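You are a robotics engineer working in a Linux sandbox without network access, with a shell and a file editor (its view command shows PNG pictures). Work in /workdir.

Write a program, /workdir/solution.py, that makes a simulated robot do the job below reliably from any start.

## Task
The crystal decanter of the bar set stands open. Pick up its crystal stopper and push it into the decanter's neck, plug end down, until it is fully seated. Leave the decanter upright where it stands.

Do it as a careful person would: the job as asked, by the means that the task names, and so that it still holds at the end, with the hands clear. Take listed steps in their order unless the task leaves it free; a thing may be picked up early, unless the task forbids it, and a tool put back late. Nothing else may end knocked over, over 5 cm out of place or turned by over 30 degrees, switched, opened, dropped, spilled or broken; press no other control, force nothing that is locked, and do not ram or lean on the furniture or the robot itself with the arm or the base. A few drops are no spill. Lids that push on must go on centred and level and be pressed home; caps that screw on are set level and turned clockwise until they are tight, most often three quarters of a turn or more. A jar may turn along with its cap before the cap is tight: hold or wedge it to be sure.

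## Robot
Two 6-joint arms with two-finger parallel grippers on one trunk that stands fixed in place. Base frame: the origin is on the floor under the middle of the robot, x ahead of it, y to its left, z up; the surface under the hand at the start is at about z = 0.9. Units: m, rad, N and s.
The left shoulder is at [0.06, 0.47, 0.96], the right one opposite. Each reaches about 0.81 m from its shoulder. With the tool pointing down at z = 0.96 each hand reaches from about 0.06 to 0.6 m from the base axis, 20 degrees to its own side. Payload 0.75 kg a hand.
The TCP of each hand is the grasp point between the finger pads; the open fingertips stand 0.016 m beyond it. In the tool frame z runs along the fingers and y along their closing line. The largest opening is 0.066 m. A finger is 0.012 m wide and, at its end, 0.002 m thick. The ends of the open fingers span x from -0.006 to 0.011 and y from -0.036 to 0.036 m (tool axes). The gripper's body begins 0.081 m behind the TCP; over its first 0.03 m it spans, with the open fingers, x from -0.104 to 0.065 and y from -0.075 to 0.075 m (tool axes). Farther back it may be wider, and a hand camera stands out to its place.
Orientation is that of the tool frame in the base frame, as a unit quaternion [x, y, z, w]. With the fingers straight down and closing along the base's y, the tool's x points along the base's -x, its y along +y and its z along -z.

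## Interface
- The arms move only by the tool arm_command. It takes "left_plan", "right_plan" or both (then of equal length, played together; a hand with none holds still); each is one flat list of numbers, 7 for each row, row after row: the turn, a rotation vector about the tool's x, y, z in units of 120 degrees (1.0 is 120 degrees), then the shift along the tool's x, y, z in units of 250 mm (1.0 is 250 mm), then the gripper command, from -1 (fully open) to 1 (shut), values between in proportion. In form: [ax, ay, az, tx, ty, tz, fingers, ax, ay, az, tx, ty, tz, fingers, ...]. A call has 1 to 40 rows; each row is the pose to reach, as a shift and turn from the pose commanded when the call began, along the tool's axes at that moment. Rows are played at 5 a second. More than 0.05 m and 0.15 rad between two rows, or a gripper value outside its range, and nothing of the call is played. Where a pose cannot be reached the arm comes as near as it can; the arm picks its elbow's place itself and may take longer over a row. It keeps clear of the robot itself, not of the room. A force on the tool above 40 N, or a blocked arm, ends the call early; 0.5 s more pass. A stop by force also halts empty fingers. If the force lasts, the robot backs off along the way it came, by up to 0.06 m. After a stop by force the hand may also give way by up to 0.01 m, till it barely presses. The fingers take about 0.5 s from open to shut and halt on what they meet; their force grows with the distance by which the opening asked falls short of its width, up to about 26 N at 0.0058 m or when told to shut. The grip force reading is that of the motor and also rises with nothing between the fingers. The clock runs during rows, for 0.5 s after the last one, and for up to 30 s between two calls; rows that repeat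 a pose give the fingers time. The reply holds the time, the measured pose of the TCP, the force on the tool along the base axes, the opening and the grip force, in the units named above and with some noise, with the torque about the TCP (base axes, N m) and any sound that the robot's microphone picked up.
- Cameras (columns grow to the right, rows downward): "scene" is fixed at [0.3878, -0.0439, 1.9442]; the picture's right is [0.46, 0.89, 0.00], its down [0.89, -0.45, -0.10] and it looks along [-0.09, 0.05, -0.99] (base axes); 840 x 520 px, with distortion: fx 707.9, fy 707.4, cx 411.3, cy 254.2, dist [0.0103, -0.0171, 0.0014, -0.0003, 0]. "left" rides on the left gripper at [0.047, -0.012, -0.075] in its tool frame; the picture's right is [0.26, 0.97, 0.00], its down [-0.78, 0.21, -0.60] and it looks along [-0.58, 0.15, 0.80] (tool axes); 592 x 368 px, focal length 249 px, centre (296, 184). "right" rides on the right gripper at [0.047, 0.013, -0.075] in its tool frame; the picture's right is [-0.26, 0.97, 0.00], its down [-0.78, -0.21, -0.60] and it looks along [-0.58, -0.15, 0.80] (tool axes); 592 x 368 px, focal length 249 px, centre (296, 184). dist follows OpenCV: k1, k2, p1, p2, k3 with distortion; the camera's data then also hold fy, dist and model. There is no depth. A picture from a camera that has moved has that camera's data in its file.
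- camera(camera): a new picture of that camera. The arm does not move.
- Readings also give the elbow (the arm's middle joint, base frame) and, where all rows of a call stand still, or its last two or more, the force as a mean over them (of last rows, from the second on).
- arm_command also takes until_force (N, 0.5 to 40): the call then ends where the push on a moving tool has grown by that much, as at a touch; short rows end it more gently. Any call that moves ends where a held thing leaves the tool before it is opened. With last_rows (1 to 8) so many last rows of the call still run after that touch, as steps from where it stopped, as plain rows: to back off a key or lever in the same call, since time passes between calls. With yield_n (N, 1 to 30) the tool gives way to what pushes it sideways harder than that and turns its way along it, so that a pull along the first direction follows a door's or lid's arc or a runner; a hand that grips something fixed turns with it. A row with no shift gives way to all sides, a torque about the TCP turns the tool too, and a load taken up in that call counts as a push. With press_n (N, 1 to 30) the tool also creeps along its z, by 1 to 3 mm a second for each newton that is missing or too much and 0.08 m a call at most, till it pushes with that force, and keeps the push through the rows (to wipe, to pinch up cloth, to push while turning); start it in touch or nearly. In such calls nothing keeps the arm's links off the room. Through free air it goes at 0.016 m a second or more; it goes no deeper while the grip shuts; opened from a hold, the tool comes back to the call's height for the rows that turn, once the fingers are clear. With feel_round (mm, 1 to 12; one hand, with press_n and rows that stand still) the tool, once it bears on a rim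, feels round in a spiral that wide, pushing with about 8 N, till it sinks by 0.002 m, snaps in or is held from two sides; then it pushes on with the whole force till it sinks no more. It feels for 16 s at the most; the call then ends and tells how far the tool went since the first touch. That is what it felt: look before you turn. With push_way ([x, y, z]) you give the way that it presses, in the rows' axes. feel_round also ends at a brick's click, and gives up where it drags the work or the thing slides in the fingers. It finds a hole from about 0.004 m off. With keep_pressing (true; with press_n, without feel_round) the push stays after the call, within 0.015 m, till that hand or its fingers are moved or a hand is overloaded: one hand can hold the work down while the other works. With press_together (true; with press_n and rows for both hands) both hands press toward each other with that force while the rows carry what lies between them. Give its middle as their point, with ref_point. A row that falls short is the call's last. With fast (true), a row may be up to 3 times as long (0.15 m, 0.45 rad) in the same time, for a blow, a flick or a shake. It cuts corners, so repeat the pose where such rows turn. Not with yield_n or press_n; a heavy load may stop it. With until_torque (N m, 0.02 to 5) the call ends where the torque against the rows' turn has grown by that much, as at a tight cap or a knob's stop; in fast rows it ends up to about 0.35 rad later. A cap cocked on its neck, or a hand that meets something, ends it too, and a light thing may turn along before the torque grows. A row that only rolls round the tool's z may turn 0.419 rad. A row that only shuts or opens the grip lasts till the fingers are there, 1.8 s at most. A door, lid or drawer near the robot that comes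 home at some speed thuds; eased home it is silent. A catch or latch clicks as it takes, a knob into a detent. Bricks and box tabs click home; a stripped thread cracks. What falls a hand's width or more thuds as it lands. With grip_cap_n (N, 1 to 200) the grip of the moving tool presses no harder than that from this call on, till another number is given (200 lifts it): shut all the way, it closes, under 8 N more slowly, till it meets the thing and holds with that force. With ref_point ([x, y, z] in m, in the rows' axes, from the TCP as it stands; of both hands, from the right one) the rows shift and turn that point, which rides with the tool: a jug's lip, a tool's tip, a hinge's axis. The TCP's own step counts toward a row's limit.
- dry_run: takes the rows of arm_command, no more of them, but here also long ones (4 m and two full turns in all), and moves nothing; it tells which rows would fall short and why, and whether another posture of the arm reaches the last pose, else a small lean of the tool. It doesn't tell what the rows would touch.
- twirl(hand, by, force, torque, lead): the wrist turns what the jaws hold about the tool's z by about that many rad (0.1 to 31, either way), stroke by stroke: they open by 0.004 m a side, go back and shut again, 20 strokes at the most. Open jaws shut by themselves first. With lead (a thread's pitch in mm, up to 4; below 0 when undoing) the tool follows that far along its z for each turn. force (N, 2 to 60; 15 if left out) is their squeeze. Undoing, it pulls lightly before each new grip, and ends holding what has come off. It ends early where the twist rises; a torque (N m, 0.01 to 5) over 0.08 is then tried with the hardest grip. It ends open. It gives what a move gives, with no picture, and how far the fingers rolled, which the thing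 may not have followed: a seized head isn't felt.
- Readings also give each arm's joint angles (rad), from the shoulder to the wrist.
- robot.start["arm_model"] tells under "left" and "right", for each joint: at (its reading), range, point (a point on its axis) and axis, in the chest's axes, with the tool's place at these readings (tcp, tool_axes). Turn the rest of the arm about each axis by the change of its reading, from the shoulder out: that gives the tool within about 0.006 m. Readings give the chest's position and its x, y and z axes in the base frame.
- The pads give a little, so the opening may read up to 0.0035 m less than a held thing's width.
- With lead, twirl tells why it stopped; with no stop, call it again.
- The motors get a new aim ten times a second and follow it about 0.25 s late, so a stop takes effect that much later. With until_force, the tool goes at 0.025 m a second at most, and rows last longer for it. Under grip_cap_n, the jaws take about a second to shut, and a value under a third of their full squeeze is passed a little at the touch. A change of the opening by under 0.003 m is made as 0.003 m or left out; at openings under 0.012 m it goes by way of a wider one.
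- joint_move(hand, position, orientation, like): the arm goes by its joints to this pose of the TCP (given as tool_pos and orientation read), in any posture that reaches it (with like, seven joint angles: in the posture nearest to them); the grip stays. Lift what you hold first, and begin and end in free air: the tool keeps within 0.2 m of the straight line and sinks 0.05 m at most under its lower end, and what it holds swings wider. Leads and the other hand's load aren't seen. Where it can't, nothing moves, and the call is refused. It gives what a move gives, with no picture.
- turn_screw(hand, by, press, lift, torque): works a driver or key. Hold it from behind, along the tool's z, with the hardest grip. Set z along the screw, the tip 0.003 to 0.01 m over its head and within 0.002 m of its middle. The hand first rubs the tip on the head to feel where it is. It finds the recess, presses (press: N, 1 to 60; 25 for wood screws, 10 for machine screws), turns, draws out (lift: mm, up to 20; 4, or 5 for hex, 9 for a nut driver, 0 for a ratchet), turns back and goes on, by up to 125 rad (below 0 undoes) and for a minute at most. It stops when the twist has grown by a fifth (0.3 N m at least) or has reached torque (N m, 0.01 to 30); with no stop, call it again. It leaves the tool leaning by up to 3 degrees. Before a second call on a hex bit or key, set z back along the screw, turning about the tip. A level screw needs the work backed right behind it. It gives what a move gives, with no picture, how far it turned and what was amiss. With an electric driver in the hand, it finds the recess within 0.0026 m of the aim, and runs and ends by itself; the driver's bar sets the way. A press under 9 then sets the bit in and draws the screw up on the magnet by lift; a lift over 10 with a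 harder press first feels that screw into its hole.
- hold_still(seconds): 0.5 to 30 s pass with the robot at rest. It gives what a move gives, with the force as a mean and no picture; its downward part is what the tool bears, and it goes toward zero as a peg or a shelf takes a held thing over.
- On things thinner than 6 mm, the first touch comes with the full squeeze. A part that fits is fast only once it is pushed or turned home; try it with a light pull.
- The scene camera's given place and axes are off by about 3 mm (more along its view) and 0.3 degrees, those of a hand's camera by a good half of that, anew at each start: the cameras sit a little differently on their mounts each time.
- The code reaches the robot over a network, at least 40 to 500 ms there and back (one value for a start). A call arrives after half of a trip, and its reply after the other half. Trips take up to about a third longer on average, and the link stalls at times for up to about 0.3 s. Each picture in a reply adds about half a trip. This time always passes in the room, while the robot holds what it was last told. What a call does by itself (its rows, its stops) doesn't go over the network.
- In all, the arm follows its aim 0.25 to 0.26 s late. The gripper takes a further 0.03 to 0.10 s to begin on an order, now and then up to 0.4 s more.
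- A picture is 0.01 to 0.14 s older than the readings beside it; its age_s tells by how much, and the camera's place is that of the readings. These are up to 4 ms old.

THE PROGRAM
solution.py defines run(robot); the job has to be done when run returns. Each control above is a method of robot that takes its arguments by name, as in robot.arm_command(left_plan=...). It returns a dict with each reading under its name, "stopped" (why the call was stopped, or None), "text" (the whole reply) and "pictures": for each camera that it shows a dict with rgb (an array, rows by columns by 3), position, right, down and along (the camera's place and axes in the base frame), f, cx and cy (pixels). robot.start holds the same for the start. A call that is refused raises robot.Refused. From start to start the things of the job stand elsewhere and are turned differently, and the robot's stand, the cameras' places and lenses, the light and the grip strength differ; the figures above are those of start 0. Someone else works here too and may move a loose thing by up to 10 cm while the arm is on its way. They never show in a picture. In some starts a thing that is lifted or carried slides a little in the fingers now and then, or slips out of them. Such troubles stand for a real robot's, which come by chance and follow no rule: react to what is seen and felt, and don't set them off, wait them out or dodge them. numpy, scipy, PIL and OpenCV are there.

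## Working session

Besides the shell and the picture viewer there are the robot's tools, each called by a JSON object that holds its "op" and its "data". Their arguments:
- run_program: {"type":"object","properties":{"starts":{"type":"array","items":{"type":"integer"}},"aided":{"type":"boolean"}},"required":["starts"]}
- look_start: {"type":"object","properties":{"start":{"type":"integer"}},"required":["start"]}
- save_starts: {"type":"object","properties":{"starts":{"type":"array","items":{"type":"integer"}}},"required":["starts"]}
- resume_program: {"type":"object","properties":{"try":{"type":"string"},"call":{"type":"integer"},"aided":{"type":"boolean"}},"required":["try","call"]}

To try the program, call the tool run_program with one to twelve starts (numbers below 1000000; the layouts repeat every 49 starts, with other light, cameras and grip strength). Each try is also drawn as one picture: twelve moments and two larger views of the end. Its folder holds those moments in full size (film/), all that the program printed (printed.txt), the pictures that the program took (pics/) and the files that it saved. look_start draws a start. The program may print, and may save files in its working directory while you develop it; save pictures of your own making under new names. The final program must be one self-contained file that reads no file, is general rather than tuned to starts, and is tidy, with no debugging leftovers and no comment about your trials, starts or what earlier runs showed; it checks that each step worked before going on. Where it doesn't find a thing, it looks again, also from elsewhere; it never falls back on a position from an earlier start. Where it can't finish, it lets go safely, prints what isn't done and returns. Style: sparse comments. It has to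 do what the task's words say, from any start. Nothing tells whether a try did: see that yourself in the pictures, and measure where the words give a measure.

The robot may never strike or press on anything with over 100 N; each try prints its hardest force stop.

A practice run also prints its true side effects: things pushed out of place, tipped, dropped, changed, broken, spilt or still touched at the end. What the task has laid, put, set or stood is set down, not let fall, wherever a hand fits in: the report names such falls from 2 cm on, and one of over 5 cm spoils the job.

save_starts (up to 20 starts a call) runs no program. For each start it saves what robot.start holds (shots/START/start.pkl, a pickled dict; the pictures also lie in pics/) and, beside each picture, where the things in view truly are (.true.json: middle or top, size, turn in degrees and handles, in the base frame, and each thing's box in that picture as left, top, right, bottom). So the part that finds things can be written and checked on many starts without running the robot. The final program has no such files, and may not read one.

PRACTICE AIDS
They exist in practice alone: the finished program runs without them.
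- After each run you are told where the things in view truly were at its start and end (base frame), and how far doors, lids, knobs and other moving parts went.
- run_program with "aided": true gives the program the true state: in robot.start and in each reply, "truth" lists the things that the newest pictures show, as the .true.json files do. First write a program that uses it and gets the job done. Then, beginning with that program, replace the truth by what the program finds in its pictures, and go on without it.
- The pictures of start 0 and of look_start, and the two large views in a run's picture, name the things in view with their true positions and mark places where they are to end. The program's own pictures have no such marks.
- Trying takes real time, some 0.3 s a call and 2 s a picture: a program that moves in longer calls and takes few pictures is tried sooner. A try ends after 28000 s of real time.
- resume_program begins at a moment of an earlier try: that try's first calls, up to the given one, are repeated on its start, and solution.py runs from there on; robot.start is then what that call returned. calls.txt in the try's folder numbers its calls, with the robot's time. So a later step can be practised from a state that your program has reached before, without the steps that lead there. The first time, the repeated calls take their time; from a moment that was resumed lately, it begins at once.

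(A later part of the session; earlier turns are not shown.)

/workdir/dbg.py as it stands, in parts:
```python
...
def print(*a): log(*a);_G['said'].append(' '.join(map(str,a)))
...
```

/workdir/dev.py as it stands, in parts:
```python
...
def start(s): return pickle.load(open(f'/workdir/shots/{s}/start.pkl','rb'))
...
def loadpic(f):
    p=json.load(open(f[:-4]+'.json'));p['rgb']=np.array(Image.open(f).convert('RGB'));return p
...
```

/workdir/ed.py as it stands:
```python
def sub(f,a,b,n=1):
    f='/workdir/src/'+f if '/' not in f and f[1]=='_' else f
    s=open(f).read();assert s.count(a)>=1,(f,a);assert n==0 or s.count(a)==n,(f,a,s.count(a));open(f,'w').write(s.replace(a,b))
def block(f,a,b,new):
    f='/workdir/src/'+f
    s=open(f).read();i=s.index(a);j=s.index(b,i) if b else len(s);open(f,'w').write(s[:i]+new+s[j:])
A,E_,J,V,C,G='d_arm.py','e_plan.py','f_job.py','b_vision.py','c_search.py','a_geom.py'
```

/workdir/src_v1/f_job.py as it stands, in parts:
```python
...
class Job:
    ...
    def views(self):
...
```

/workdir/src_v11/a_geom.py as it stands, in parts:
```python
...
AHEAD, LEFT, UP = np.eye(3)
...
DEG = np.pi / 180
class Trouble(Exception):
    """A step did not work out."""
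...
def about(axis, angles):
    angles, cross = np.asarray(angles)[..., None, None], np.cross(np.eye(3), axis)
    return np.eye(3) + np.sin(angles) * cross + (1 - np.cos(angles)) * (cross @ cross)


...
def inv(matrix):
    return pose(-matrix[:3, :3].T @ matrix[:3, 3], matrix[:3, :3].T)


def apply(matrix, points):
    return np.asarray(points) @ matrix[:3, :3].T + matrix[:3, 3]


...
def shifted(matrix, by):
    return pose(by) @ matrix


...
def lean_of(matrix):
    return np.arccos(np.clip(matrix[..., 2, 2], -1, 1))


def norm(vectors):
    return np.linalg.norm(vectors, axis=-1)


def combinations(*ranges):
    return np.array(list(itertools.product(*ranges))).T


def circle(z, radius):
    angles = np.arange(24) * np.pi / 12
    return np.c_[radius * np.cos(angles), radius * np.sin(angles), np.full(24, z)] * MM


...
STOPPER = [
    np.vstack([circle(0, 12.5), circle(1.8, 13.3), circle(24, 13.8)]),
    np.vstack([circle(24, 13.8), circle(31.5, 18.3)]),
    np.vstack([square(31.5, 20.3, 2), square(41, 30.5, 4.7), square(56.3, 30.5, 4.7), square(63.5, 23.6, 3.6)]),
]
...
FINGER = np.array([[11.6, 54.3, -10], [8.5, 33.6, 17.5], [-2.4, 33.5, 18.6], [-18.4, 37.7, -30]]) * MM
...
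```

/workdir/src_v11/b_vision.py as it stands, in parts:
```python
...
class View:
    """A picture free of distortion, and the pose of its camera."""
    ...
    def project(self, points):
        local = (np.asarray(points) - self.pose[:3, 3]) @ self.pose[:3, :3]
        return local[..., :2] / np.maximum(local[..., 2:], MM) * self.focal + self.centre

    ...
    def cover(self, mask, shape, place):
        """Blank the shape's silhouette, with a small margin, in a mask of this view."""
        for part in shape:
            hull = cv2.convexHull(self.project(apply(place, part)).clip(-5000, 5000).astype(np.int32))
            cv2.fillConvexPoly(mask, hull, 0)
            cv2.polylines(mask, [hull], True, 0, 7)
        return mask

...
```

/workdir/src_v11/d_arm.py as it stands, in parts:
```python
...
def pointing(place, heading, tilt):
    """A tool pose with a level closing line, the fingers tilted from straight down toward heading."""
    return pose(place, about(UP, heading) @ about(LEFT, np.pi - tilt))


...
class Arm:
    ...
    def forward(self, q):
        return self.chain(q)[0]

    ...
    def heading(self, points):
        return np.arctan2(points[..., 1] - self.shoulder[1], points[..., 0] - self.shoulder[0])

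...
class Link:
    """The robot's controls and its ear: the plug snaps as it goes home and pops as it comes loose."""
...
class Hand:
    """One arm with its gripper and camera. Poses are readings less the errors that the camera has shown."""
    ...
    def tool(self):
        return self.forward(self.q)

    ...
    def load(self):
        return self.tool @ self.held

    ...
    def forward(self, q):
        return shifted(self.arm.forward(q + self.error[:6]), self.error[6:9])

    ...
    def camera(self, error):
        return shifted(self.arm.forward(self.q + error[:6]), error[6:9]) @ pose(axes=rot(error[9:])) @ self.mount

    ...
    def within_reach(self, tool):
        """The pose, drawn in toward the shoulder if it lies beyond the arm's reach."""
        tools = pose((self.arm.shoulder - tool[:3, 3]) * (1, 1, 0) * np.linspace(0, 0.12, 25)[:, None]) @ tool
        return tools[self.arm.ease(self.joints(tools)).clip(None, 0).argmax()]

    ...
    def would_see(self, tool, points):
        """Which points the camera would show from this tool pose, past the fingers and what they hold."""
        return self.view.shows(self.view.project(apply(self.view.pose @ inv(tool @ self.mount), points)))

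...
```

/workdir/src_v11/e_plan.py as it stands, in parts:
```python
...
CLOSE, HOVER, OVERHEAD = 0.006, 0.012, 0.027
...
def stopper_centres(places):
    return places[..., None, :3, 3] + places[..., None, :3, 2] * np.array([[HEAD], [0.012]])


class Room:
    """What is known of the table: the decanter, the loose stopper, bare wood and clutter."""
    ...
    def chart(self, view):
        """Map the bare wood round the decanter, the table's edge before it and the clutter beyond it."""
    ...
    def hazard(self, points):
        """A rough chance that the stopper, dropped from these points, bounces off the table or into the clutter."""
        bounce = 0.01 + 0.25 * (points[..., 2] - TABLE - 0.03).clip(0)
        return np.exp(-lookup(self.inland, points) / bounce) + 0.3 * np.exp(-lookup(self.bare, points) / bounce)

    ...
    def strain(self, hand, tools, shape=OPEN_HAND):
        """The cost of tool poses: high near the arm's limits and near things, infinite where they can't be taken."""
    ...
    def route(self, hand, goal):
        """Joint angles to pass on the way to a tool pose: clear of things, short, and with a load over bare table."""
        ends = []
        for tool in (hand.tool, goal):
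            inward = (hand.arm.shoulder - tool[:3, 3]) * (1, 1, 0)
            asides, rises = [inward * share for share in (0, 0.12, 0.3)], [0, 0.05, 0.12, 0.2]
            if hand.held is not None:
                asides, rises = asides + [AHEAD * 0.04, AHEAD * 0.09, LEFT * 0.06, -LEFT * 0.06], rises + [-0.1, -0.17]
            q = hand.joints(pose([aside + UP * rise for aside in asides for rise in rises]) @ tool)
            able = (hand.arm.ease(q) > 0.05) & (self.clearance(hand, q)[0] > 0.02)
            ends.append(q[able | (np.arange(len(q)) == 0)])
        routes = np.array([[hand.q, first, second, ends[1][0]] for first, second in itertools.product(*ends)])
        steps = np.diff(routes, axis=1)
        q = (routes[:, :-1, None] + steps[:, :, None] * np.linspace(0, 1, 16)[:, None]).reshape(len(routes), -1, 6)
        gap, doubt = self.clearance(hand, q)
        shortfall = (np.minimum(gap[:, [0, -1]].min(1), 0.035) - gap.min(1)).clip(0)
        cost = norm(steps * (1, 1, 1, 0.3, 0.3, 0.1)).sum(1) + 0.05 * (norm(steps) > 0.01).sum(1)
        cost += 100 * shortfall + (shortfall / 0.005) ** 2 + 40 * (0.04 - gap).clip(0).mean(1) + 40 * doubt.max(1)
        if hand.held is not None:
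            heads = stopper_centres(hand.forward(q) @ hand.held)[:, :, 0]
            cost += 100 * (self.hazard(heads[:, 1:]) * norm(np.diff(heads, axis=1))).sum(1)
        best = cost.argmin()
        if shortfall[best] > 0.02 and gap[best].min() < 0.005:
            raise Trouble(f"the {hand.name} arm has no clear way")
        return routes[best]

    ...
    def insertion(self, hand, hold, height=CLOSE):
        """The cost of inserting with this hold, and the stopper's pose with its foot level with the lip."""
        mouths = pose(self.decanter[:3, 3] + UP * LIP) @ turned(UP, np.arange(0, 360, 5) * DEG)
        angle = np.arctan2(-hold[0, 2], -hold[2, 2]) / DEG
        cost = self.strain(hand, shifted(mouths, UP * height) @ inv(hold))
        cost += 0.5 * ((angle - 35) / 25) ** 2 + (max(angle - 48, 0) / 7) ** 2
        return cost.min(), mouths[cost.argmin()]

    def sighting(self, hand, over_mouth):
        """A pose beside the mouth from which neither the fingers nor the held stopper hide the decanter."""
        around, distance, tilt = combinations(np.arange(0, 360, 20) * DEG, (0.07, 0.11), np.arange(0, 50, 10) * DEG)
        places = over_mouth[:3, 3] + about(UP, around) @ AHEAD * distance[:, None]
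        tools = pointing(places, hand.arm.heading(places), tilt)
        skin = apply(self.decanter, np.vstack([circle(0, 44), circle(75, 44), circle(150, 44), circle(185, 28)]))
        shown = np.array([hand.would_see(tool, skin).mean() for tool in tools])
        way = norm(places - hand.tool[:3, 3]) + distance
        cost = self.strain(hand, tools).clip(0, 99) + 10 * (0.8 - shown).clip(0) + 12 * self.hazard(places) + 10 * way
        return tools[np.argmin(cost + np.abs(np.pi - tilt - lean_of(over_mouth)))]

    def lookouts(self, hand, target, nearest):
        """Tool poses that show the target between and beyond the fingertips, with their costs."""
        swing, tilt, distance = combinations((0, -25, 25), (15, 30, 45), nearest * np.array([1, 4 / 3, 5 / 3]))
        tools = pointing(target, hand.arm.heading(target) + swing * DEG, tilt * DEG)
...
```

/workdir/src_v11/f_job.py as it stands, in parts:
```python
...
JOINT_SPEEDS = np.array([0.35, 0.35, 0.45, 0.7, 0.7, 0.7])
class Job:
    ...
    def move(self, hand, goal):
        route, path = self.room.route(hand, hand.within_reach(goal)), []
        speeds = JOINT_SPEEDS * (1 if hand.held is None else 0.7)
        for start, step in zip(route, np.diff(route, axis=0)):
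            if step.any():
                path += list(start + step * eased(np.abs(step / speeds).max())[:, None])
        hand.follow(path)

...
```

View /workdir/pics/a.jpg

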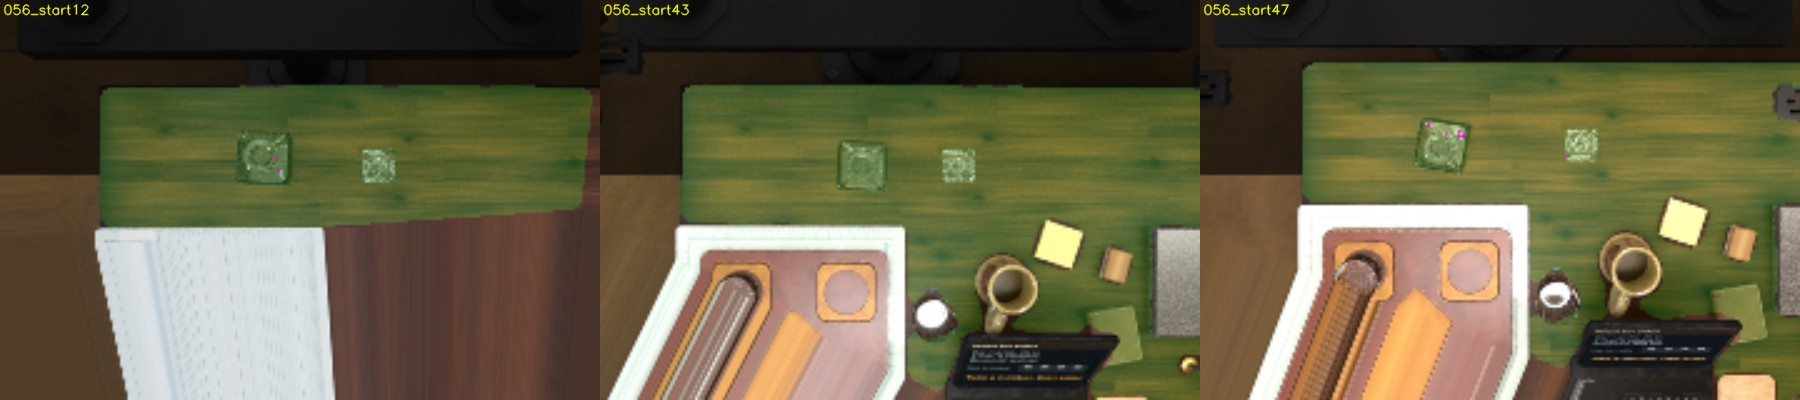

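```bash
cd /workdir && cat > t46.py <<'E'
from dev import *
import sys
def cases(pat):
    for d in sorted(sum((glob.glob('runs/'+p) for p in pat),[])):
        try: V=pickle.load(open(d+'/views.pkl','rb'))
        except Exception: continue
        W=[v for v in V if v['decanter'] is not None and v['stopper'] is not None]
        if not W: continue
        # last look of a pick that is followed by an insert look or is the final held look
        idx=[i for i,v in enumerate(V) if v['who']=='pick' and v['held'] is not None and (i+1==len(V) or V[i+1]['who'] in('insert','inspect'))]
        if not idx: continue
        yield d,V,W,V[idx[0]]
def setup(d,V,W,u):
    v=View(loadpic(sorted(glob.glob(d+'/pics/*_scene.png'))[1]))
    room=Room();room.decanter,room.stopper=W[0]['decanter'],W[0]['stopper'];room.chart(v);room.stopper=None
    class R: start=start(0)
    h=Hand(Link(R),u['hand']);h.q,h.error,h.held,h.width=u['q'],u['error'],u['held'],u['width']
    f=sorted(glob.glob(d+'/pics/*_%s.png'%u['hand']))
    view=View(start(0)['pictures'][u['hand']]);view.pose=h.camera(h.error)
    for side in (1,-1):
        ends = view.project(apply(h.tool, (FINGER + LEFT * (h.width / 2 - 0.034)) * (1, side, 1)))
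        ends[[0, 3]] += 8 * (ends[[0, 3]] - ends[[1, 2]])
        cv2.fillPoly(view.clear, [ends.astype(np.int32)], 0);cv2.polylines(view.clear, [ends.astype(np.int32)], True, 0, 9)
    view.cover(view.clear,STOPPER,h.load);h.view=view
    return room,h
def heads(room,h,goal):
    R=room.route(h,h.within_reach(goal));q=np.vstack([np.linspace(a,b,30) for a,b in zip(R,R[1:])]);h.q=R[-1]
    return stopper_centres(h.forward(q)@h.held)[:,0]
if __name__=='__main__':
    T=[]
    for d,V,W,u in cases(sys.argv[1:]):
        room,h=setup(d,V,W,u)
        c,mouth=room.insertion(h,h.held)
        if not np.isfinite(c) or u['tool'][2,3]>1.05: continue
        over=shifted(mouth,UP*OVERHEAD)@inv(h.held)
        s=room.sighting(h,over);H=heads(room,h,s);S=H[-1];H=np.vstack([H,heads(room,h,over)])
        hz=room.hazard(H);L=norm(np.diff(H,axis=0));k=hz.argmax()
        skin = apply(room.decanter, np.vstack([circle(0, 44), circle(75, 44), circle(150, 44), circle(185, 28)]))
        T.append(((hz[1:]*L).sum(),hz.max(),L.sum()))
        print(d[5:],h.name[0],'from',H[0,:2],'dec',room.decanter[:2,3],'sight',(S-room.decanter[:3,3])[:2],'worst',H[k],'hz %.2f int %.3f len %.2f mouth %.2f'%(hz[k],T[-1][0],L.sum(),hz[-1]))
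    print(np.mean(T,0).tolist(),np.max(T,0))
E
python t46.py '056*' '055*'
```

```text
055_start15 l from [0.43 0.33] dec [ 0.34 -0.04] sight [0.05 0.1 ] worst [ 0.34 -0.04  1.16] hz 0.47 int 0.045 len 0.51 mouth 0.47
055_start16 r from [0.4  0.09] dec [ 0.45 -0.14] sight [-0.06  0.05] worst [ 0.39 -0.09  1.16] hz 0.18 int 0.030 len 0.37 mouth 0.14
055_start21 r from [0.38 0.12] dec [ 0.44 -0.11] sight [-0.1   0.04] worst [ 0.34 -0.07  1.16] hz 0.21 int 0.036 len 0.38 mouth 0.13
055_start24 r from [0.41 0.12] dec [ 0.45 -0.08] sight [ 0.02 -0.11] worst [ 0.42 -0.23  1.21] hz 0.42 int 0.124 len 0.65 mouth 0.18
055_start31 r from [0.49 0.03] dec [ 0.51 -0.18] sight [-0.05  0.04] worst [ 0.45 -0.14  1.16] hz 0.18 int 0.030 len 0.34 mouth 0.14
055_start36 r from [0.34 0.09] dec [ 0.31 -0.13] sight [ 0.06 -0.1 ] worst [ 0.33 -0.25  1.21] hz 0.30 int 0.088 len 0.66 mouth 0.28
055_start41 l from [0.43 0.09] dec [ 0.46 -0.03] sight [-0.02  0.11] worst [ 0.46 -0.03  1.16] hz 0.14 int 0.022 len 0.32 mouth 0.14
055_start7 r from [0.37 0.12] dec [ 0.41 -0.08] sight [-0.07  0.02] worst [ 0.34 -0.06  1.16] hz 0.20 int 0.031 len 0.34 mouth 0.14
055_start70 r from [0.37 0.09] dec [ 0.45 -0.1 ] sight [-0.1   0.04] worst [ 0.34 -0.07  1.16] hz 0.20 int 0.035 len 0.37 mouth 0.16
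055_start72 l from [0.42 0.16] dec [ 0.47 -0.02] sight [-0.02  0.11] worst [0.47 0.   1.16] hz 0.15 int 0.024 len 0.33 mouth 0.15
055_start8 l from [0.42 0.15] dec [0.46 0.05] sight [-0.02  0.11] worst [0.46 0.05 1.16] hz 0.14 int 0.021 len 0.34 mouth 0.14
056_start1 l from [0.43 0.15] dec [ 0.37 -0.06] sight [0.01 0.07] worst [0.38 0.01 1.16] hz 0.32 int 0.060 len 0.39 mouth 0.28
056_start12 r from [0.4  0.12] dec [ 0.42 -0.06] sight [ 0.02 -0.11] worst [ 0.3  -0.06  1.18] hz 0.81 int 0.163 len 0.60 mouth 0.14
056_start14 l from [0.38 0.1 ] dec [ 0.38 -0.05] sight [0.02 0.11] worst [ 0.39 -0.04  1.17] hz 0.14 int 0.024 len 0.31 mouth 0.14
056_start17 l from [0.39 0.15] dec [0.32 0.03] sight [0.06 0.1 ] worst [0.32 0.03 1.16] hz 0.30 int 0.035 len 0.33 mouth 0.30
056_start29 l from [0.48 0.15] dec [0.44 0.05] sight [0.02 0.11] worst [0.44 0.05 1.16] hz 0.21 int 0.035 len 0.34 mouth 0.21
056_start33 r from [0.37 0.09] dec [ 0.34 -0.16] sight [ 0.03 -0.06] worst [ 0.42 -0.22  1.17] hz 0.27 int 0.059 len 0.51 mouth 0.19
056_start37 l from [0.48 0.2 ] dec [0.42 0.  ] sight [0.02 0.11] worst [0.43 0.01 1.16] hz 0.26 int 0.040 len 0.34 mouth 0.26
056_start43 r from [0.4  0.08] dec [ 0.43 -0.08] sight [ 0.02 -0.11] worst [ 0.3  -0.08  1.18] hz 0.80 int 0.151 len 0.58 mouth 0.14
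056_start47 r from [0.37 0.12] dec [ 0.38 -0.11] sight [ 0.02 -0.11] worst [ 0.28 -0.06  1.18] hz 0.61 int 0.127 len 0.61 mouth 0.14
056_start6 l from [0.38 0.16] dec [ 0.33 -0.02] sight [0.02 0.11] worst [ 0.33 -0.02  1.16] hz 0.23 int 0.034 len 0.32 mouth 0.23
056_start7 r from [0.37 0.12] dec [ 0.41 -0.08] sight [-0.07  0.02] worst [ 0.34 -0.06  1.17] hz 0.20 int 0.037 len 0.34 mouth 0.14
056_start9 l from [0.42 0.1 ] dec [0.4  0.01] sight [0.02 0.11] worst [0.4  0.01 1.16] hz 0.18 int 0.027 len 0.33 mouth 0.18
[0.05567947508991656, 0.3007502640253231, 0.41645730415088555] [0.16 0.81 0.66]
```

```bash
cd /workdir && cat > t47.py <<'E'
from t46 import *
for d,V,W,u in cases(sys.argv[1:]):
    room,hand=setup(d,V,W,u);self=room
    c,mouth=room.insertion(hand,hand.held);over_mouth=shifted(mouth,UP*OVERHEAD)@inv(hand.held)
    around, distance, tilt = combinations(np.arange(0, 360, 20) * DEG, (0.07, 0.11), np.arange(0, 50, 10) * DEG)
    places = over_mouth[:3, 3] + about(UP, around) @ AHEAD * distance[:, None]
    tools = pointing(places, hand.arm.heading(places), tilt)
    skin = apply(self.decanter, np.vstack([circle(0, 44), circle(75, 44), circle(150, 44), circle(185, 28)]))
    shown = np.array([hand.would_see(tool, skin).mean() for tool in tools])
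    way = norm(places - hand.tool[:3, 3]) + distance
    st=self.strain(hand, tools).clip(0, 99);hz=self.hazard(places)
    cost = st + 10 * (0.8 - shown).clip(0) + 12 * hz + 10 * way+ np.abs(np.pi - tilt - lean_of(over_mouth))
    print(d,'over cost %.1f tilt %.0f'%(c,180-lean_of(over_mouth)/DEG))
    for a in np.unique(around):
        k=np.where(around==a,cost,np.inf).argmin()
        if cost[k]<cost.min()+6:
            q=hand.q;H=heads(room,hand,tools[k]);hand.q=q;z=room.hazard(H)
            print('  a%3.0f d%.2f t%.0f cost %.1f strain %.1f shown %.2f hz %.2f | route int %.3f max %.2f'%(a/DEG,distance[k],tilt[k]/DEG,cost[k],st[k],shown[k],hz[k],(z[1:]*norm(np.diff(H,axis=0))).sum(),z.max()))
E
python t47.py 056_start12 056_start47 055_start24 055_start36
```

```text
runs/055_start24 over cost 0.2 tilt 44
  a120 d0.07 t40 cost 15.9 strain 1.6 shown 0.11 hz 0.35 | route int 0.032 max 0.33
  a140 d0.07 t40 cost 14.5 strain 0.1 shown 0.25 hz 0.46 | route int 0.037 max 0.41
  a160 d0.07 t40 cost 14.4 strain 0.1 shown 0.35 hz 0.53 | route int 0.045 max 0.50
  a180 d0.07 t30 cost 16.2 strain 0.1 shown 0.26 hz 0.57 | route int 0.058 max 0.54
  a200 d0.07 t40 cost 16.8 strain 0.1 shown 0.15 hz 0.53 | route int 0.071 max 0.50
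  a220 d0.07 t40 cost 16.5 strain 0.1 shown 0.10 hz 0.46 | route int 0.067 max 0.41
  a240 d0.07 t30 cost 15.3 strain 0.1 shown 0.12 hz 0.35 | route int 0.070 max 0.33
  a260 d0.11 t20 cost 12.7 strain 0.2 shown 0.42 hz 0.29 | route int 0.174 max 0.58
  a280 d0.11 t30 cost 12.5 strain 0.1 shown 0.32 hz 0.21 | route int 0.105 max 0.42
  a300 d0.07 t40 cost 13.8 strain 0.1 shown 0.04 hz 0.16 | route int 0.045 max 0.19
  a320 d0.07 t40 cost 14.2 strain 0.3 shown 0.00 hz 0.15 | route int 0.070 max 0.25
runs/055_start36 over cost 0.2 tilt 34
  a  0 d0.07 t30 cost 13.4 strain 0.1 shown 0.00 hz 0.13 | route int 0.022 max 0.14
  a 20 d0.07 t30 cost 13.3 strain 0.1 shown 0.00 hz 0.14 | route int 0.022 max 0.14
  a 40 d0.07 t30 cost 13.3 strain 0.1 shown 0.00 hz 0.15 | route int 0.022 max 0.15
  a 60 d0.11 t40 cost 13.3 strain 0.1 shown 0.00 hz 0.14 | route int 0.014 max 0.14
  a 80 d0.11 t40 cost 14.0 strain 0.1 shown 0.00 hz 0.20 | route int 0.019 max 0.20
  a100 d0.07 t20 cost 14.3 strain 0.2 shown 0.16 hz 0.35 | route int 0.030 max 0.35
  a120 d0.07 t20 cost 14.2 strain 0.1 shown 0.30 hz 0.47 | route int 0.038 max 0.47
  a140 d0.07 t10 cost 13.5 strain 0.2 shown 0.61 hz 0.63 | route int 0.057 max 0.63
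  a260 d0.07 t20 cost 12.8 strain 0.1 shown 0.40 hz 0.35 | route int 0.079 max 0.43
  a280 d0.11 t10 cost 9.8 strain 0.1 shown 0.61 hz 0.21 | route int 0.055 max 0.28
  a300 d0.11 t0 cost 8.6 strain 0.6 shown 0.72 hz 0.14 | route int 0.066 max 0.30
  a320 d0.07 t10 cost 9.7 strain 0.2 shown 0.47 hz 0.15 | route int 0.057 max 0.22
  a340 d0.07 t20 cost 12.8 strain 0.1 shown 0.10 hz 0.14 | route int 0.023 max 0.14
runs/056_start12 over cost 0.4 tilt 50
  a120 d0.07 t40 cost 12.3 strain 0.4 shown 0.17 hz 0.21 | route int 0.028 max 0.21
  a140 d0.07 t40 cost 11.8 strain 0.1 shown 0.29 hz 0.28 | route int 0.032 max 0.28
  a160 d0.07 t30 cost 10.8 strain 0.3 shown 0.50 hz 0.33 | route int 0.038 max 0.33
  a180 d0.07 t30 cost 11.5 strain 0.1 shown 0.46 hz 0.35 | route int 0.033 max 0.36
  a200 d0.07 t40 cost 12.4 strain 0.1 shown 0.33 hz 0.33 | route int 0.056 max 0.33
  a220 d0.07 t30 cost 12.9 strain 0.1 shown 0.27 hz 0.29 | route int 0.053 max 0.29
  a240 d0.07 t30 cost 11.8 strain 0.1 shown 0.31 hz 0.22 | route int 0.137 max 0.81
  a260 d0.11 t20 cost 9.6 strain 0.1 shown 0.57 hz 0.18 | route int 0.148 max 0.81
  a280 d0.11 t20 cost 9.2 strain 0.6 shown 0.61 hz 0.14 | route int 0.146 max 0.81
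  a300 d0.07 t30 cost 11.8 strain 0.4 shown 0.25 hz 0.14 | route int 0.141 max 0.81
  a320 d0.07 t40 cost 13.8 strain 0.1 shown 0.00 hz 0.14 | route int 0.037 max 0.20
  a340 d0.07 t40 cost 14.2 strain 0.6 shown 0.00 hz 0.15 | route int 0.143 max 0.81
runs/056_start47 over cost 0.2 tilt 40
  a  0 d0.07 t40 cost 14.0 strain 0.1 shown 0.00 hz 0.18 | route int 0.028 max 0.18
  a 20 d0.07 t40 cost 13.7 strain 0.1 shown 0.00 hz 0.17 | route int 0.024 max 0.17
  a 40 d0.07 t40 cost 13.4 strain 0.1 shown 0.00 hz 0.16 | route int 0.021 max 0.15
  a 60 d0.07 t40 cost 13.0 strain 0.1 shown 0.00 hz 0.14 | route int 0.018 max 0.14
  a 80 d0.07 t40 cost 12.9 strain 0.1 shown 0.00 hz 0.14 | route int 0.017 max 0.14
  a100 d0.07 t30 cost 12.9 strain 0.6 shown 0.08 hz 0.16 | route int 0.018 max 0.15
  a120 d0.07 t30 cost 11.6 strain 0.1 shown 0.23 hz 0.20 | route int 0.021 max 0.20
  a140 d0.07 t20 cost 9.8 strain 0.8 shown 0.58 hz 0.26 | route int 0.026 max 0.26
  a160 d0.07 t20 cost 10.3 strain 0.1 shown 0.53 hz 0.30 | route int 0.032 max 0.30
  a180 d0.07 t30 cost 11.8 strain 0.1 shown 0.41 hz 0.33 | route int 0.038 max 0.33
  a200 d0.07 t40 cost 12.7 strain 0.1 shown 0.29 hz 0.30 | route int 0.041 max 0.30
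  a220 d0.07 t30 cost 12.7 strain 0.1 shown 0.27 hz 0.26 | route int 0.047 max 0.26
  a240 d0.07 t40 cost 12.2 strain 0.1 shown 0.24 hz 0.20 | route int 0.052 max 0.20
  a260 d0.11 t20 cost 10.2 strain 0.1 shown 0.51 hz 0.16 | route int 0.054 max 0.22
  a280 d0.11 t10 cost 9.2 strain 0.2 shown 0.61 hz 0.14 | route int 0.111 max 0.61
  a300 d0.07 t20 cost 10.6 strain 0.2 shown 0.38 hz 0.14 | route int 0.057 max 0.21
  a320 d0.07 t30 cost 13.4 strain 0.1 shown 0.08 hz 0.16 | route int 0.033 max 0.16
  a340 d0.07 t40 cost 14.0 strain 0.1 shown 0.00 hz 0.17 | route int 0.033 max 0.17
```

```bash
cd /workdir && sed -i 's/T.append(((hz\[1:\]\*L).sum(),hz.max(),L.sum()))/T.append(((hz[1:]*L).sum(),hz.max(),L.sum(),shown))/; s/^        s=room.sighting(h,over);H=heads/        skin = apply(room.decanter, np.vstack([circle(0, 44), circle(75, 44), circle(150, 44), circle(185, 28)]))\n        s=room.sighting(h,over);shown=h.would_see(s,skin).mean();H=heads/' t46.py && sed -i "s/mouth %.2f'%(hz\[k\],T\[-1\]\[0\],L.sum(),hz\[-1\]))/mouth %.2f shown %.2f'%(hz[k],T[-1][0],L.sum(),hz[-1],shown))/" t46.py && (python t46.py '04[3-9]*' '05*' > /tmp/w10.txt; sed -i 's/12 \* self.hazard(places) + 10 \* way/12 * self.hazard(places) + 25 * way/' src/e_plan.py; python t46.py '04[3-9]*' '05*' > /tmp/w25.txt; tail -1 /tmp/w10.txt /tmp/w25.txt 2>/dev/null || (tail -n1 /tmp/w10.txt; tail -n1 /tmp/w25.txt); diff /tmp/w10.txt /tmp/w25.txt | grep '^[<>]' | cut -c1-170 | sort -k2,2 -s | head -70)
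```

```text
[0.05894297349656228, 0.33531908613282846, 0.40377757804698905, 0.4729587542087543] [0.29 1.3  0.73 0.77]
[0.054310932192187314, 0.3226906556107687, 0.3771043186312412, 0.4459175084175084] [0.29 1.3  0.73 0.77]
< 043_start224 r from [0.37 0.12] dec [ 0.45 -0.03] sight [-0.02 -0.11] worst [0.33 0.05 1.09] hz 0.30 int 0.090 len 0.56 mouth 0.14 shown 0.49
> 043_start224 r from [0.37 0.12] dec [ 0.45 -0.03] sight [-0.07  0.02] worst [ 0.39 -0.01  1.16] hz 0.21 int 0.033 len 0.31 mouth 0.14 shown 0.40
< 043_start232 r from [0.37 0.09] dec [ 0.31 -0.13] sight [ 0.05 -0.1 ] worst [ 0.32 -0.12  1.16] hz 0.28 int 0.050 len 0.54 mouth 0.28 shown 0.71
> 043_start232 r from [0.37 0.09] dec [ 0.31 -0.13] sight [ 0.03 -0.06] worst [ 0.31 -0.13  1.16] hz 0.28 int 0.046 len 0.48 mouth 0.28 shown 0.56
< 043_start245 r from [0.37 0.09] dec [ 0.43 -0.12] sight [-0.1   0.04] worst [ 0.33 -0.08  1.17] hz 0.24 int 0.040 len 0.38 mouth 0.16 shown 0.67
> 043_start245 r from [0.37 0.09] dec [ 0.43 -0.12] sight [-0.05  0.04] worst [ 0.43 -0.12  1.16] hz 0.16 int 0.024 len 0.32 mouth 0.16 shown 0.46
< 049_start23 r from [0.4  0.12] dec [ 0.48 -0.02] sight [-0.02 -0.11] worst [ 0.3  -0.06  0.97] hz 0.31 int 0.054 len 0.67 mouth 0.14 shown 0.50
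> 049_start23 r from [0.4  0.12] dec [ 0.48 -0.02] sight [-0.07 -0.  ] worst [0.36 0.05 1.09] hz 0.21 int 0.039 len 0.33 mouth 0.14 shown 0.36
< 049_start45 r from [0.37 0.11] dec [ 0.34 -0.2 ] sight [ 0.01 -0.07] worst [ 0.35 -0.23  1.17] hz 0.19 int 0.053 len 0.54 mouth 0.18 shown 0.57
> 049_start45 r from [0.37 0.11] dec [ 0.34 -0.2 ] sight [-0.03  0.06] worst [ 0.31 -0.14  1.17] hz 0.31 int 0.047 len 0.42 mouth 0.18 shown 0.57
< 050_start17 l from [0.39 0.15] dec [0.32 0.03] sight [0.06 0.09] worst [0.32 0.03 1.16] hz 0.30 int 0.035 len 0.33 mouth 0.30 shown 0.48
> 050_start17 l from [0.39 0.15] dec [0.32 0.03] sight [0.04 0.06] worst [0.32 0.03 1.16] hz 0.30 int 0.034 len 0.32 mouth 0.30 shown 0.47
< 050_start21 r from [0.38 0.12] dec [ 0.44 -0.11] sight [-0.11  0.04] worst [ 0.34 -0.07  1.16] hz 0.21 int 0.038 len 0.41 mouth 0.13 shown 0.54
> 050_start21 r from [0.38 0.12] dec [ 0.44 -0.11] sight [-0.07  0.02] worst [ 0.38 -0.08  1.16] hz 0.14 int 0.025 len 0.38 mouth 0.13 shown 0.33
< 050_start39 l from [0.43 0.19] dec [0.35 0.05] sight [0.02 0.11] worst [0.35 0.05 1.16] hz 0.41 int 0.056 len 0.42 mouth 0.41 shown 0.56
> 050_start39 l from [0.43 0.19] dec [0.35 0.05] sight [0.06 0.1 ] worst [0.35 0.05 1.16] hz 0.41 int 0.042 len 0.38 mouth 0.41 shown 0.40
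< 050_start6 l from [0.38 0.16] dec [ 0.33 -0.02] sight [0.02 0.11] worst [0.4  0.13 1.  ] hz 0.30 int 0.070 len 0.37 mouth 0.23 shown 0.50
> 050_start6 l from [0.38 0.16] dec [ 0.33 -0.02] sight [0.04 0.06] worst [0.4  0.15 0.99] hz 0.30 int 0.059 len 0.38 mouth 0.23 shown 0.32
< 051_start36 r from [0.34 0.09] dec [ 0.31 -0.13] sight [ 0.05 -0.1 ] worst [ 0.32 -0.13  1.16] hz 0.28 int 0.066 len 0.59 mouth 0.28 shown 0.60
> 051_start36 r from [0.34 0.09] dec [ 0.31 -0.13] sight [ 0.03 -0.06] worst [ 0.31 -0.13  1.16] hz 0.28 int 0.053 len 0.48 mouth 0.28 shown 0.55
< 051_start44 r from [0.43 0.09] dec [ 0.43 -0.11] sight [ 0.02 -0.11] worst [ 0.32 -0.08  1.18] hz 1.30 int 0.274 len 0.63 mouth 0.28 shown 0.60
> 051_start44 r from [0.43 0.09] dec [ 0.43 -0.11] sight [ 0.01 -0.07] worst [ 0.32 -0.08  1.18] hz 1.30 int 0.257 len 0.53 mouth 0.28 shown 0.47
< 053_start317 r from [0.4  0.12] dec [ 0.47 -0.02] sight [-0.02 -0.11] worst [ 0.3  -0.06  0.98] hz 0.33 int 0.059 len 0.66 mouth 0.15 shown 0.50
> 053_start317 r from [0.4  0.12] dec [ 0.47 -0.02] sight [-0.07  0.  ] worst [0.36 0.05 1.1 ] hz 0.23 int 0.043 len 0.33 mouth 0.15 shown 0.38
< 054_start0 r from [0.37 0.08] dec [ 0.43 -0.12] sight [-0.1   0.04] worst [ 0.33 -0.08  1.17] hz 0.23 int 0.037 len 0.38 mouth 0.14 shown 0.70
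> 054_start0 r from [0.37 0.08] dec [ 0.43 -0.12] sight [-0.05  0.04] worst [ 0.42 -0.11  1.16] hz 0.14 int 0.025 len 0.33 mouth 0.14 shown 0.46
< 054_start19 r from [0.4  0.12] dec [ 0.38 -0.09] sight [ 0.02 -0.11] worst [ 0.39 -0.26  1.21] hz 0.44 int 0.107 len 0.73 mouth 0.25 shown 0.68
> 054_start19 r from [0.4  0.12] dec [ 0.38 -0.09] sight [ 0.04 -0.06] worst [ 0.41 -0.21  1.21] hz 0.27 int 0.077 len 0.63 mouth 0.25 shown 0.42
< 054_start22 r from [0.4  0.06] dec [ 0.37 -0.12] sight [ 0.02 -0.11] worst [ 0.37 -0.16  1.16] hz 0.28 int 0.068 len 0.54 mouth 0.28 shown 0.64
> 054_start22 r from [0.4  0.06] dec [ 0.37 -0.12] sight [ 0.01 -0.07] worst [ 0.3  -0.1   1.18] hz 0.75 int 0.152 len 0.49 mouth 0.28 shown 0.57
< 055_start24 r from [0.41 0.12] dec [ 0.45 -0.08] sight [ 0.02 -0.11] worst [ 0.42 -0.23  1.21] hz 0.42 int 0.124 len 0.65 mouth 0.18 shown 0.32
> 055_start24 r from [0.41 0.12] dec [ 0.45 -0.08] sight [ 0.01 -0.07] worst [0.41 0.06 1.08] hz 0.19 int 0.061 len 0.45 mouth 0.18 shown 0.19
< 055_start36 r from [0.34 0.09] dec [ 0.31 -0.13] sight [ 0.06 -0.1 ] worst [ 0.33 -0.25  1.21] hz 0.30 int 0.088 len 0.66 mouth 0.28 shown 0.72
> 055_start36 r from [0.34 0.09] dec [ 0.31 -0.13] sight [ 0.04 -0.06] worst [ 0.31 -0.13  1.16] hz 0.28 int 0.049 len 0.48 mouth 0.28 shown 0.56
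< 055_start7 r from [0.37 0.12] dec [ 0.41 -0.08] sight [-0.07  0.02] worst [ 0.34 -0.06  1.16] hz 0.20 int 0.031 len 0.34 mouth 0.14 shown 0.45
> 055_start7 r from [0.37 0.12] dec [ 0.41 -0.08] sight [-0.05  0.04] worst [ 0.36 -0.04  1.16] hz 0.17 int 0.027 len 0.32 mouth 0.14 shown 0.39
< 056_start12 r from [0.4  0.12] dec [ 0.42 -0.06] sight [ 0.02 -0.11] worst [ 0.3  -0.06  1.18] hz 0.81 int 0.163 len 0.60 mouth 0.14 shown 0.61
> 056_start12 r from [0.4  0.12] dec [ 0.42 -0.06] sight [ 0.01 -0.07] worst [ 0.3  -0.06  1.18] hz 0.81 int 0.153 len 0.54 mouth 0.14 shown 0.46
< 056_start43 r from [0.4  0.08] dec [ 0.43 -0.08] sight [ 0.02 -0.11] worst [ 0.3  -0.08  1.18] hz 0.80 int 0.151 len 0.58 mouth 0.14 shown 0.58
> 056_start43 r from [0.4  0.08] dec [ 0.43 -0.08] sight [-0.07  0.02] worst [ 0.37 -0.05  1.16] hz 0.28 int 0.037 len 0.32 mouth 0.14 shown 0.47
< 056_start47 r from [0.37 0.12] dec [ 0.38 -0.11] sight [ 0.02 -0.11] worst [ 0.28 -0.06  1.18] hz 0.61 int 0.127 len 0.61 mouth 0.14 shown 0.61
> 056_start47 r from [0.37 0.12] dec [ 0.38 -0.11] sight [-0.05  0.04] worst [ 0.33 -0.06  1.17] hz 0.26 int 0.039 len 0.35 mouth 0.14 shown 0.58
> [0.054310932192187314, 0.3226906556107687, 0.3771043186312412, 0.4459175084175084] [0.29 1.3  0.73 0.77]
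< [0.05894297349656228, 0.33531908613282846, 0.40377757804698905, 0.4729587542087543] [0.29 1.3  0.73 0.77]
```

```bash
cd /workdir && cat > /tmp/e.py <<'E'
from ed import *
sub(E_,'''        way = norm(places - hand.tool[:3, 3]) + distance
        cost = self.strain(hand, tools).clip(0, 99) + 10 * (0.8 - shown).clip(0) + 12 * self.hazard(places) + 25 * way
        return tools[np.argmin(cost + np.abs(np.pi - tilt - lean_of(over_mouth)))]
''','''        cost = self.strain(hand, tools).clip(0, 99) + 10 * (0.8 - shown).clip(0) + 12 * self.hazard(places)
        cost += 10 * (norm(places - hand.tool[:3, 3]) + distance) + np.abs(np.pi - tilt - lean_of(over_mouth))
        best_by_side = {np.where(np.cos(around - side) > 0.7, cost, np.inf).argmin() for side in around[::30]}
        finalists = sorted(best_by_side, key=lambda k: cost[k])[:3]
        return tools[min(finalists, key=lambda k: cost[k] + 0.3 * self.route(hand, tools[k])[0])]
''')
sub(E_,'''        """Joint angles to pass on the way to a tool pose: clear of things, short, and with a load over bare table."""''',
'''        """The cost and the joint angles of a way to a tool pose: clear, short, and with a load over bare table."""''')
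sub(E_,'''        if shortfall[best] > 0.02 and gap[best].min() < 0.005:
            raise Trouble(f"the {hand.name} arm has no clear way")
        return routes[best]''','''        return np.inf if shortfall[best] > 0.02 and gap[best].min() < 0.005 else cost[best], routes[best]''')
sub(J,'''        route, path = self.room.route(hand, hand.within_reach(goal)), []
        speeds = JOINT_SPEEDS * (1 if hand.held is None else 0.7)
''','''        cost, route = self.room.route(hand, hand.within_reach(goal))
        if np.isinf(cost):
            raise Trouble(f"the {hand.name} arm has no clear way")
        speeds, path = JOINT_SPEEDS * (1 if hand.held is None else 0.7), []
''')
sub('t46.py','h.within_reach(goal));q=','h.within_reach(goal))[1];q=')
sub('t46.py','s=room.sighting(h,over);','t0=time.time();s=room.sighting(h,over);sys.stderr.write("%.1f "%(time.time()-t0));')
E
PYTHONPATH=. python /tmp/e.py; python t46.py '04[3-9]*' '05*' > /tmp/w25.txt; echo;  diff /tmp/w10.txt /tmp/w25.txt | grep '^[<>]' | cut -c1-170 | sort -k2,2 -s | head -70; sort -k2 /tmp/w25.txt | awk '{for(i=1;i<=NF;i++) if($i=="int" && $(i+1)>0.09) print}'
```

```text
< 043_start224 r from [0.37 0.12] dec [ 0.45 -0.03] sight [-0.02 -0.11] worst [0.33 0.05 1.09] hz 0.30 int 0.090 len 0.56 mouth 0.14 shown 0.49
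> 043_start224 r from [0.37 0.12] dec [ 0.45 -0.03] sight [-0.07  0.02] worst [ 0.39 -0.01  1.16] hz 0.21 int 0.033 len 0.31 mouth 0.14 shown 0.40
< 043_start257 r from [0.4  0.12] dec [ 0.42 -0.06] sight [ 0.01 -0.07] worst [ 0.3  -0.06  1.17] hz 0.79 int 0.152 len 0.54 mouth 0.15 shown 0.45
> 043_start257 r from [0.4  0.12] dec [ 0.42 -0.06] sight [-0.07  0.02] worst [ 0.36 -0.03  1.16] hz 0.33 int 0.054 len 0.40 mouth 0.15 shown 0.50
< 047_start12 r from [0.4  0.12] dec [ 0.42 -0.06] sight [ 0.01 -0.07] worst [ 0.3  -0.06  1.18] hz 0.81 int 0.155 len 0.54 mouth 0.14 shown 0.46
> 047_start12 r from [0.4  0.12] dec [ 0.42 -0.06] sight [-0.07  0.02] worst [ 0.36 -0.04  1.16] hz 0.33 int 0.063 len 0.39 mouth 0.14 shown 0.50
< 047_start30 r from [0.43 0.09] dec [ 0.44 -0.09] sight [ 0.02 -0.11] worst [ 0.32 -0.08  1.17] hz 1.21 int 0.280 len 0.62 mouth 0.32 shown 0.59
> 047_start30 r from [0.43 0.09] dec [ 0.44 -0.09] sight [-0.07  0.02] worst [ 0.37 -0.06  1.16] hz 0.54 int 0.090 len 0.33 mouth 0.32 shown 0.51
< 049_start23 r from [0.4  0.12] dec [ 0.48 -0.02] sight [-0.02 -0.11] worst [ 0.3  -0.06  0.97] hz 0.31 int 0.054 len 0.67 mouth 0.14 shown 0.50
> 049_start23 r from [0.4  0.12] dec [ 0.48 -0.02] sight [-0.11 -0.  ] worst [ 0.36 -0.02  1.16] hz 0.30 int 0.053 len 0.36 mouth 0.14 shown 0.56
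< 049_start30 r from [0.43 0.09] dec [ 0.44 -0.09] sight [ 0.02 -0.11] worst [ 0.32 -0.08  1.17] hz 1.21 int 0.290 len 0.63 mouth 0.32 shown 0.59
> 049_start30 r from [0.43 0.09] dec [ 0.44 -0.09] sight [-0.07  0.02] worst [ 0.37 -0.06  1.16] hz 0.54 int 0.093 len 0.33 mouth 0.32 shown 0.49
< 051_start27 r from [0.46 0.06] dec [ 0.42 -0.15] sight [ 0.01 -0.07] worst [ 0.43 -0.28  1.21] hz 0.45 int 0.101 len 0.60 mouth 0.28 shown 0.48
> 051_start27 r from [0.46 0.06] dec [ 0.42 -0.15] sight [0.05 0.05] worst [ 0.42 -0.15  1.16] hz 0.28 int 0.044 len 0.37 mouth 0.28 shown 0.00
< 051_start44 r from [0.43 0.09] dec [ 0.43 -0.11] sight [ 0.02 -0.11] worst [ 0.32 -0.08  1.18] hz 1.30 int 0.274 len 0.63 mouth 0.28 shown 0.60
> 051_start44 r from [0.43 0.09] dec [ 0.43 -0.11] sight [0.07 0.02] worst [0.39 0.02 1.1 ] hz 0.35 int 0.072 len 0.44 mouth 0.28 shown 0.00
< 053_start317 r from [0.4  0.12] dec [ 0.47 -0.02] sight [-0.02 -0.11] worst [ 0.3  -0.06  0.98] hz 0.33 int 0.059 len 0.66 mouth 0.15 shown 0.50
> 053_start317 r from [0.4  0.12] dec [ 0.47 -0.02] sight [-0.11  0.  ] worst [ 0.36 -0.02  1.16] hz 0.33 int 0.058 len 0.36 mouth 0.15 shown 0.58
< 054_start11 r from [0.43 0.09] dec [ 0.45 -0.09] sight [ 0.01 -0.07] worst [ 0.32 -0.08  1.17] hz 1.21 int 0.219 len 0.53 mouth 0.19 shown 0.41
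> 054_start11 r from [0.43 0.09] dec [ 0.45 -0.09] sight [-0.07  0.02] worst [ 0.38 -0.06  1.16] hz 0.50 int 0.082 len 0.33 mouth 0.19 shown 0.46
< 054_start22 r from [0.4  0.06] dec [ 0.37 -0.12] sight [ 0.02 -0.11] worst [ 0.37 -0.16  1.16] hz 0.28 int 0.068 len 0.54 mouth 0.28 shown 0.64
> 054_start22 r from [0.4  0.06] dec [ 0.37 -0.12] sight [0.05 0.04] worst [ 0.37 -0.12  1.16] hz 0.28 int 0.032 len 0.33 mouth 0.28 shown 0.00
< 055_start24 r from [0.41 0.12] dec [ 0.45 -0.08] sight [ 0.02 -0.11] worst [ 0.42 -0.23  1.21] hz 0.42 int 0.124 len 0.65 mouth 0.18 shown 0.32
> 055_start24 r from [0.41 0.12] dec [ 0.45 -0.08] sight [-0.07  0.02] worst [ 0.38 -0.06  1.16] hz 0.50 int 0.067 len 0.39 mouth 0.18 shown 0.35
< 055_start36 r from [0.34 0.09] dec [ 0.31 -0.13] sight [ 0.06 -0.1 ] worst [ 0.33 -0.25  1.21] hz 0.30 int 0.088 len 0.66 mouth 0.28 shown 0.72
> 055_start36 r from [0.34 0.09] dec [ 0.31 -0.13] sight [ 0.02 -0.11] worst [ 0.32 -0.13  1.16] hz 0.28 int 0.083 len 0.60 mouth 0.28 shown 0.61
< 056_start12 r from [0.4  0.12] dec [ 0.42 -0.06] sight [ 0.02 -0.11] worst [ 0.3  -0.06  1.18] hz 0.81 int 0.163 len 0.60 mouth 0.14 shown 0.61
> 056_start12 r from [0.4  0.12] dec [ 0.42 -0.06] sight [-0.06  0.02] worst [ 0.36 -0.04  1.16] hz 0.33 int 0.063 len 0.40 mouth 0.14 shown 0.50
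< 056_start43 r from [0.4  0.08] dec [ 0.43 -0.08] sight [ 0.02 -0.11] worst [ 0.3  -0.08  1.18] hz 0.80 int 0.151 len 0.58 mouth 0.14 shown 0.58
> 056_start43 r from [0.4  0.08] dec [ 0.43 -0.08] sight [-0.07  0.02] worst [ 0.37 -0.05  1.16] hz 0.28 int 0.037 len 0.32 mouth 0.14 shown 0.47
< 056_start47 r from [0.37 0.12] dec [ 0.38 -0.11] sight [ 0.02 -0.11] worst [ 0.28 -0.06  1.18] hz 0.61 int 0.127 len 0.61 mouth 0.14 shown 0.61
> 056_start47 r from [0.37 0.12] dec [ 0.38 -0.11] sight [-0.05  0.04] worst [ 0.33 -0.06  1.17] hz 0.26 int 0.039 len 0.35 mouth 0.14 shown 0.58
> [0.04449887788886076, 0.28000629993906595, 0.36732505254858544, 0.45233585858585856] [0.12 0.69 0.73 0.77]
< [0.05894297349656228, 0.33531908613282846, 0.40377757804698905, 0.4729587542087543] [0.29 1.3  0.73 0.77]
054_start19 r from [0.4  0.12] dec [ 0.38 -0.09] sight [ 0.02 -0.11] worst [ 0.39 -0.26  1.21] hz 0.44 int 0.107 len 0.73 mouth 0.25 shown 0.68
043_start264 r from [0.4  0.12] dec [ 0.38 -0.09] sight [ 0.02 -0.11] worst [ 0.4  -0.26  1.21] hz 0.43 int 0.104 len 0.73 mouth 0.24 shown 0.70
049_start30 r from [0.43 0.09] dec [ 0.44 -0.09] sight [-0.07  0.02] worst [ 0.37 -0.06  1.16] hz 0.54 int 0.093 len 0.33 mouth 0.32 shown 0.49
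050_start25 r from [0.43 0.12] dec [ 0.49 -0.07] sight [-0.01 -0.07] worst [ 0.48 -0.13  1.21] hz 0.32 int 0.117 len 0.50 mouth 0.21 shown 0.340.2 0.1 0.1 0.1 0.4 0.2 0.1 0.3 0.0 0.3 0.3 0.3 0.2 0.3 0.1 0.2 0.2 0.3 0.1 0.3 0.2 0.3 0.2 0.3 0.2 0.1 0.2 0.3 0.2 0.2 0.1 0.1 0.1 0.1 0.1 0.2 0.3 0.1 0.1 0.1 0.3 0.1 0.4 0.2 0.2 0.3 0.0 0.3 0.1 0.3 0.1 0.2 0.4 0.4 0.4 0.3 0.4 0.4 0.3 0.3 0.4 0.1 0.1 0.1 0.3 0.4 0.1 0.1 0.3 0.1 0.3 0.0 0.1 0.1 0.2 0.4 0.4 0.1 0.1 0.1 0.1 0.1 0.3 0.1 0.1 0.2 0.2 0.2 0.1 0.2 0.3 0.2 0.1 0.3 0.1 0.1 0.3 0.1 0.2 
```

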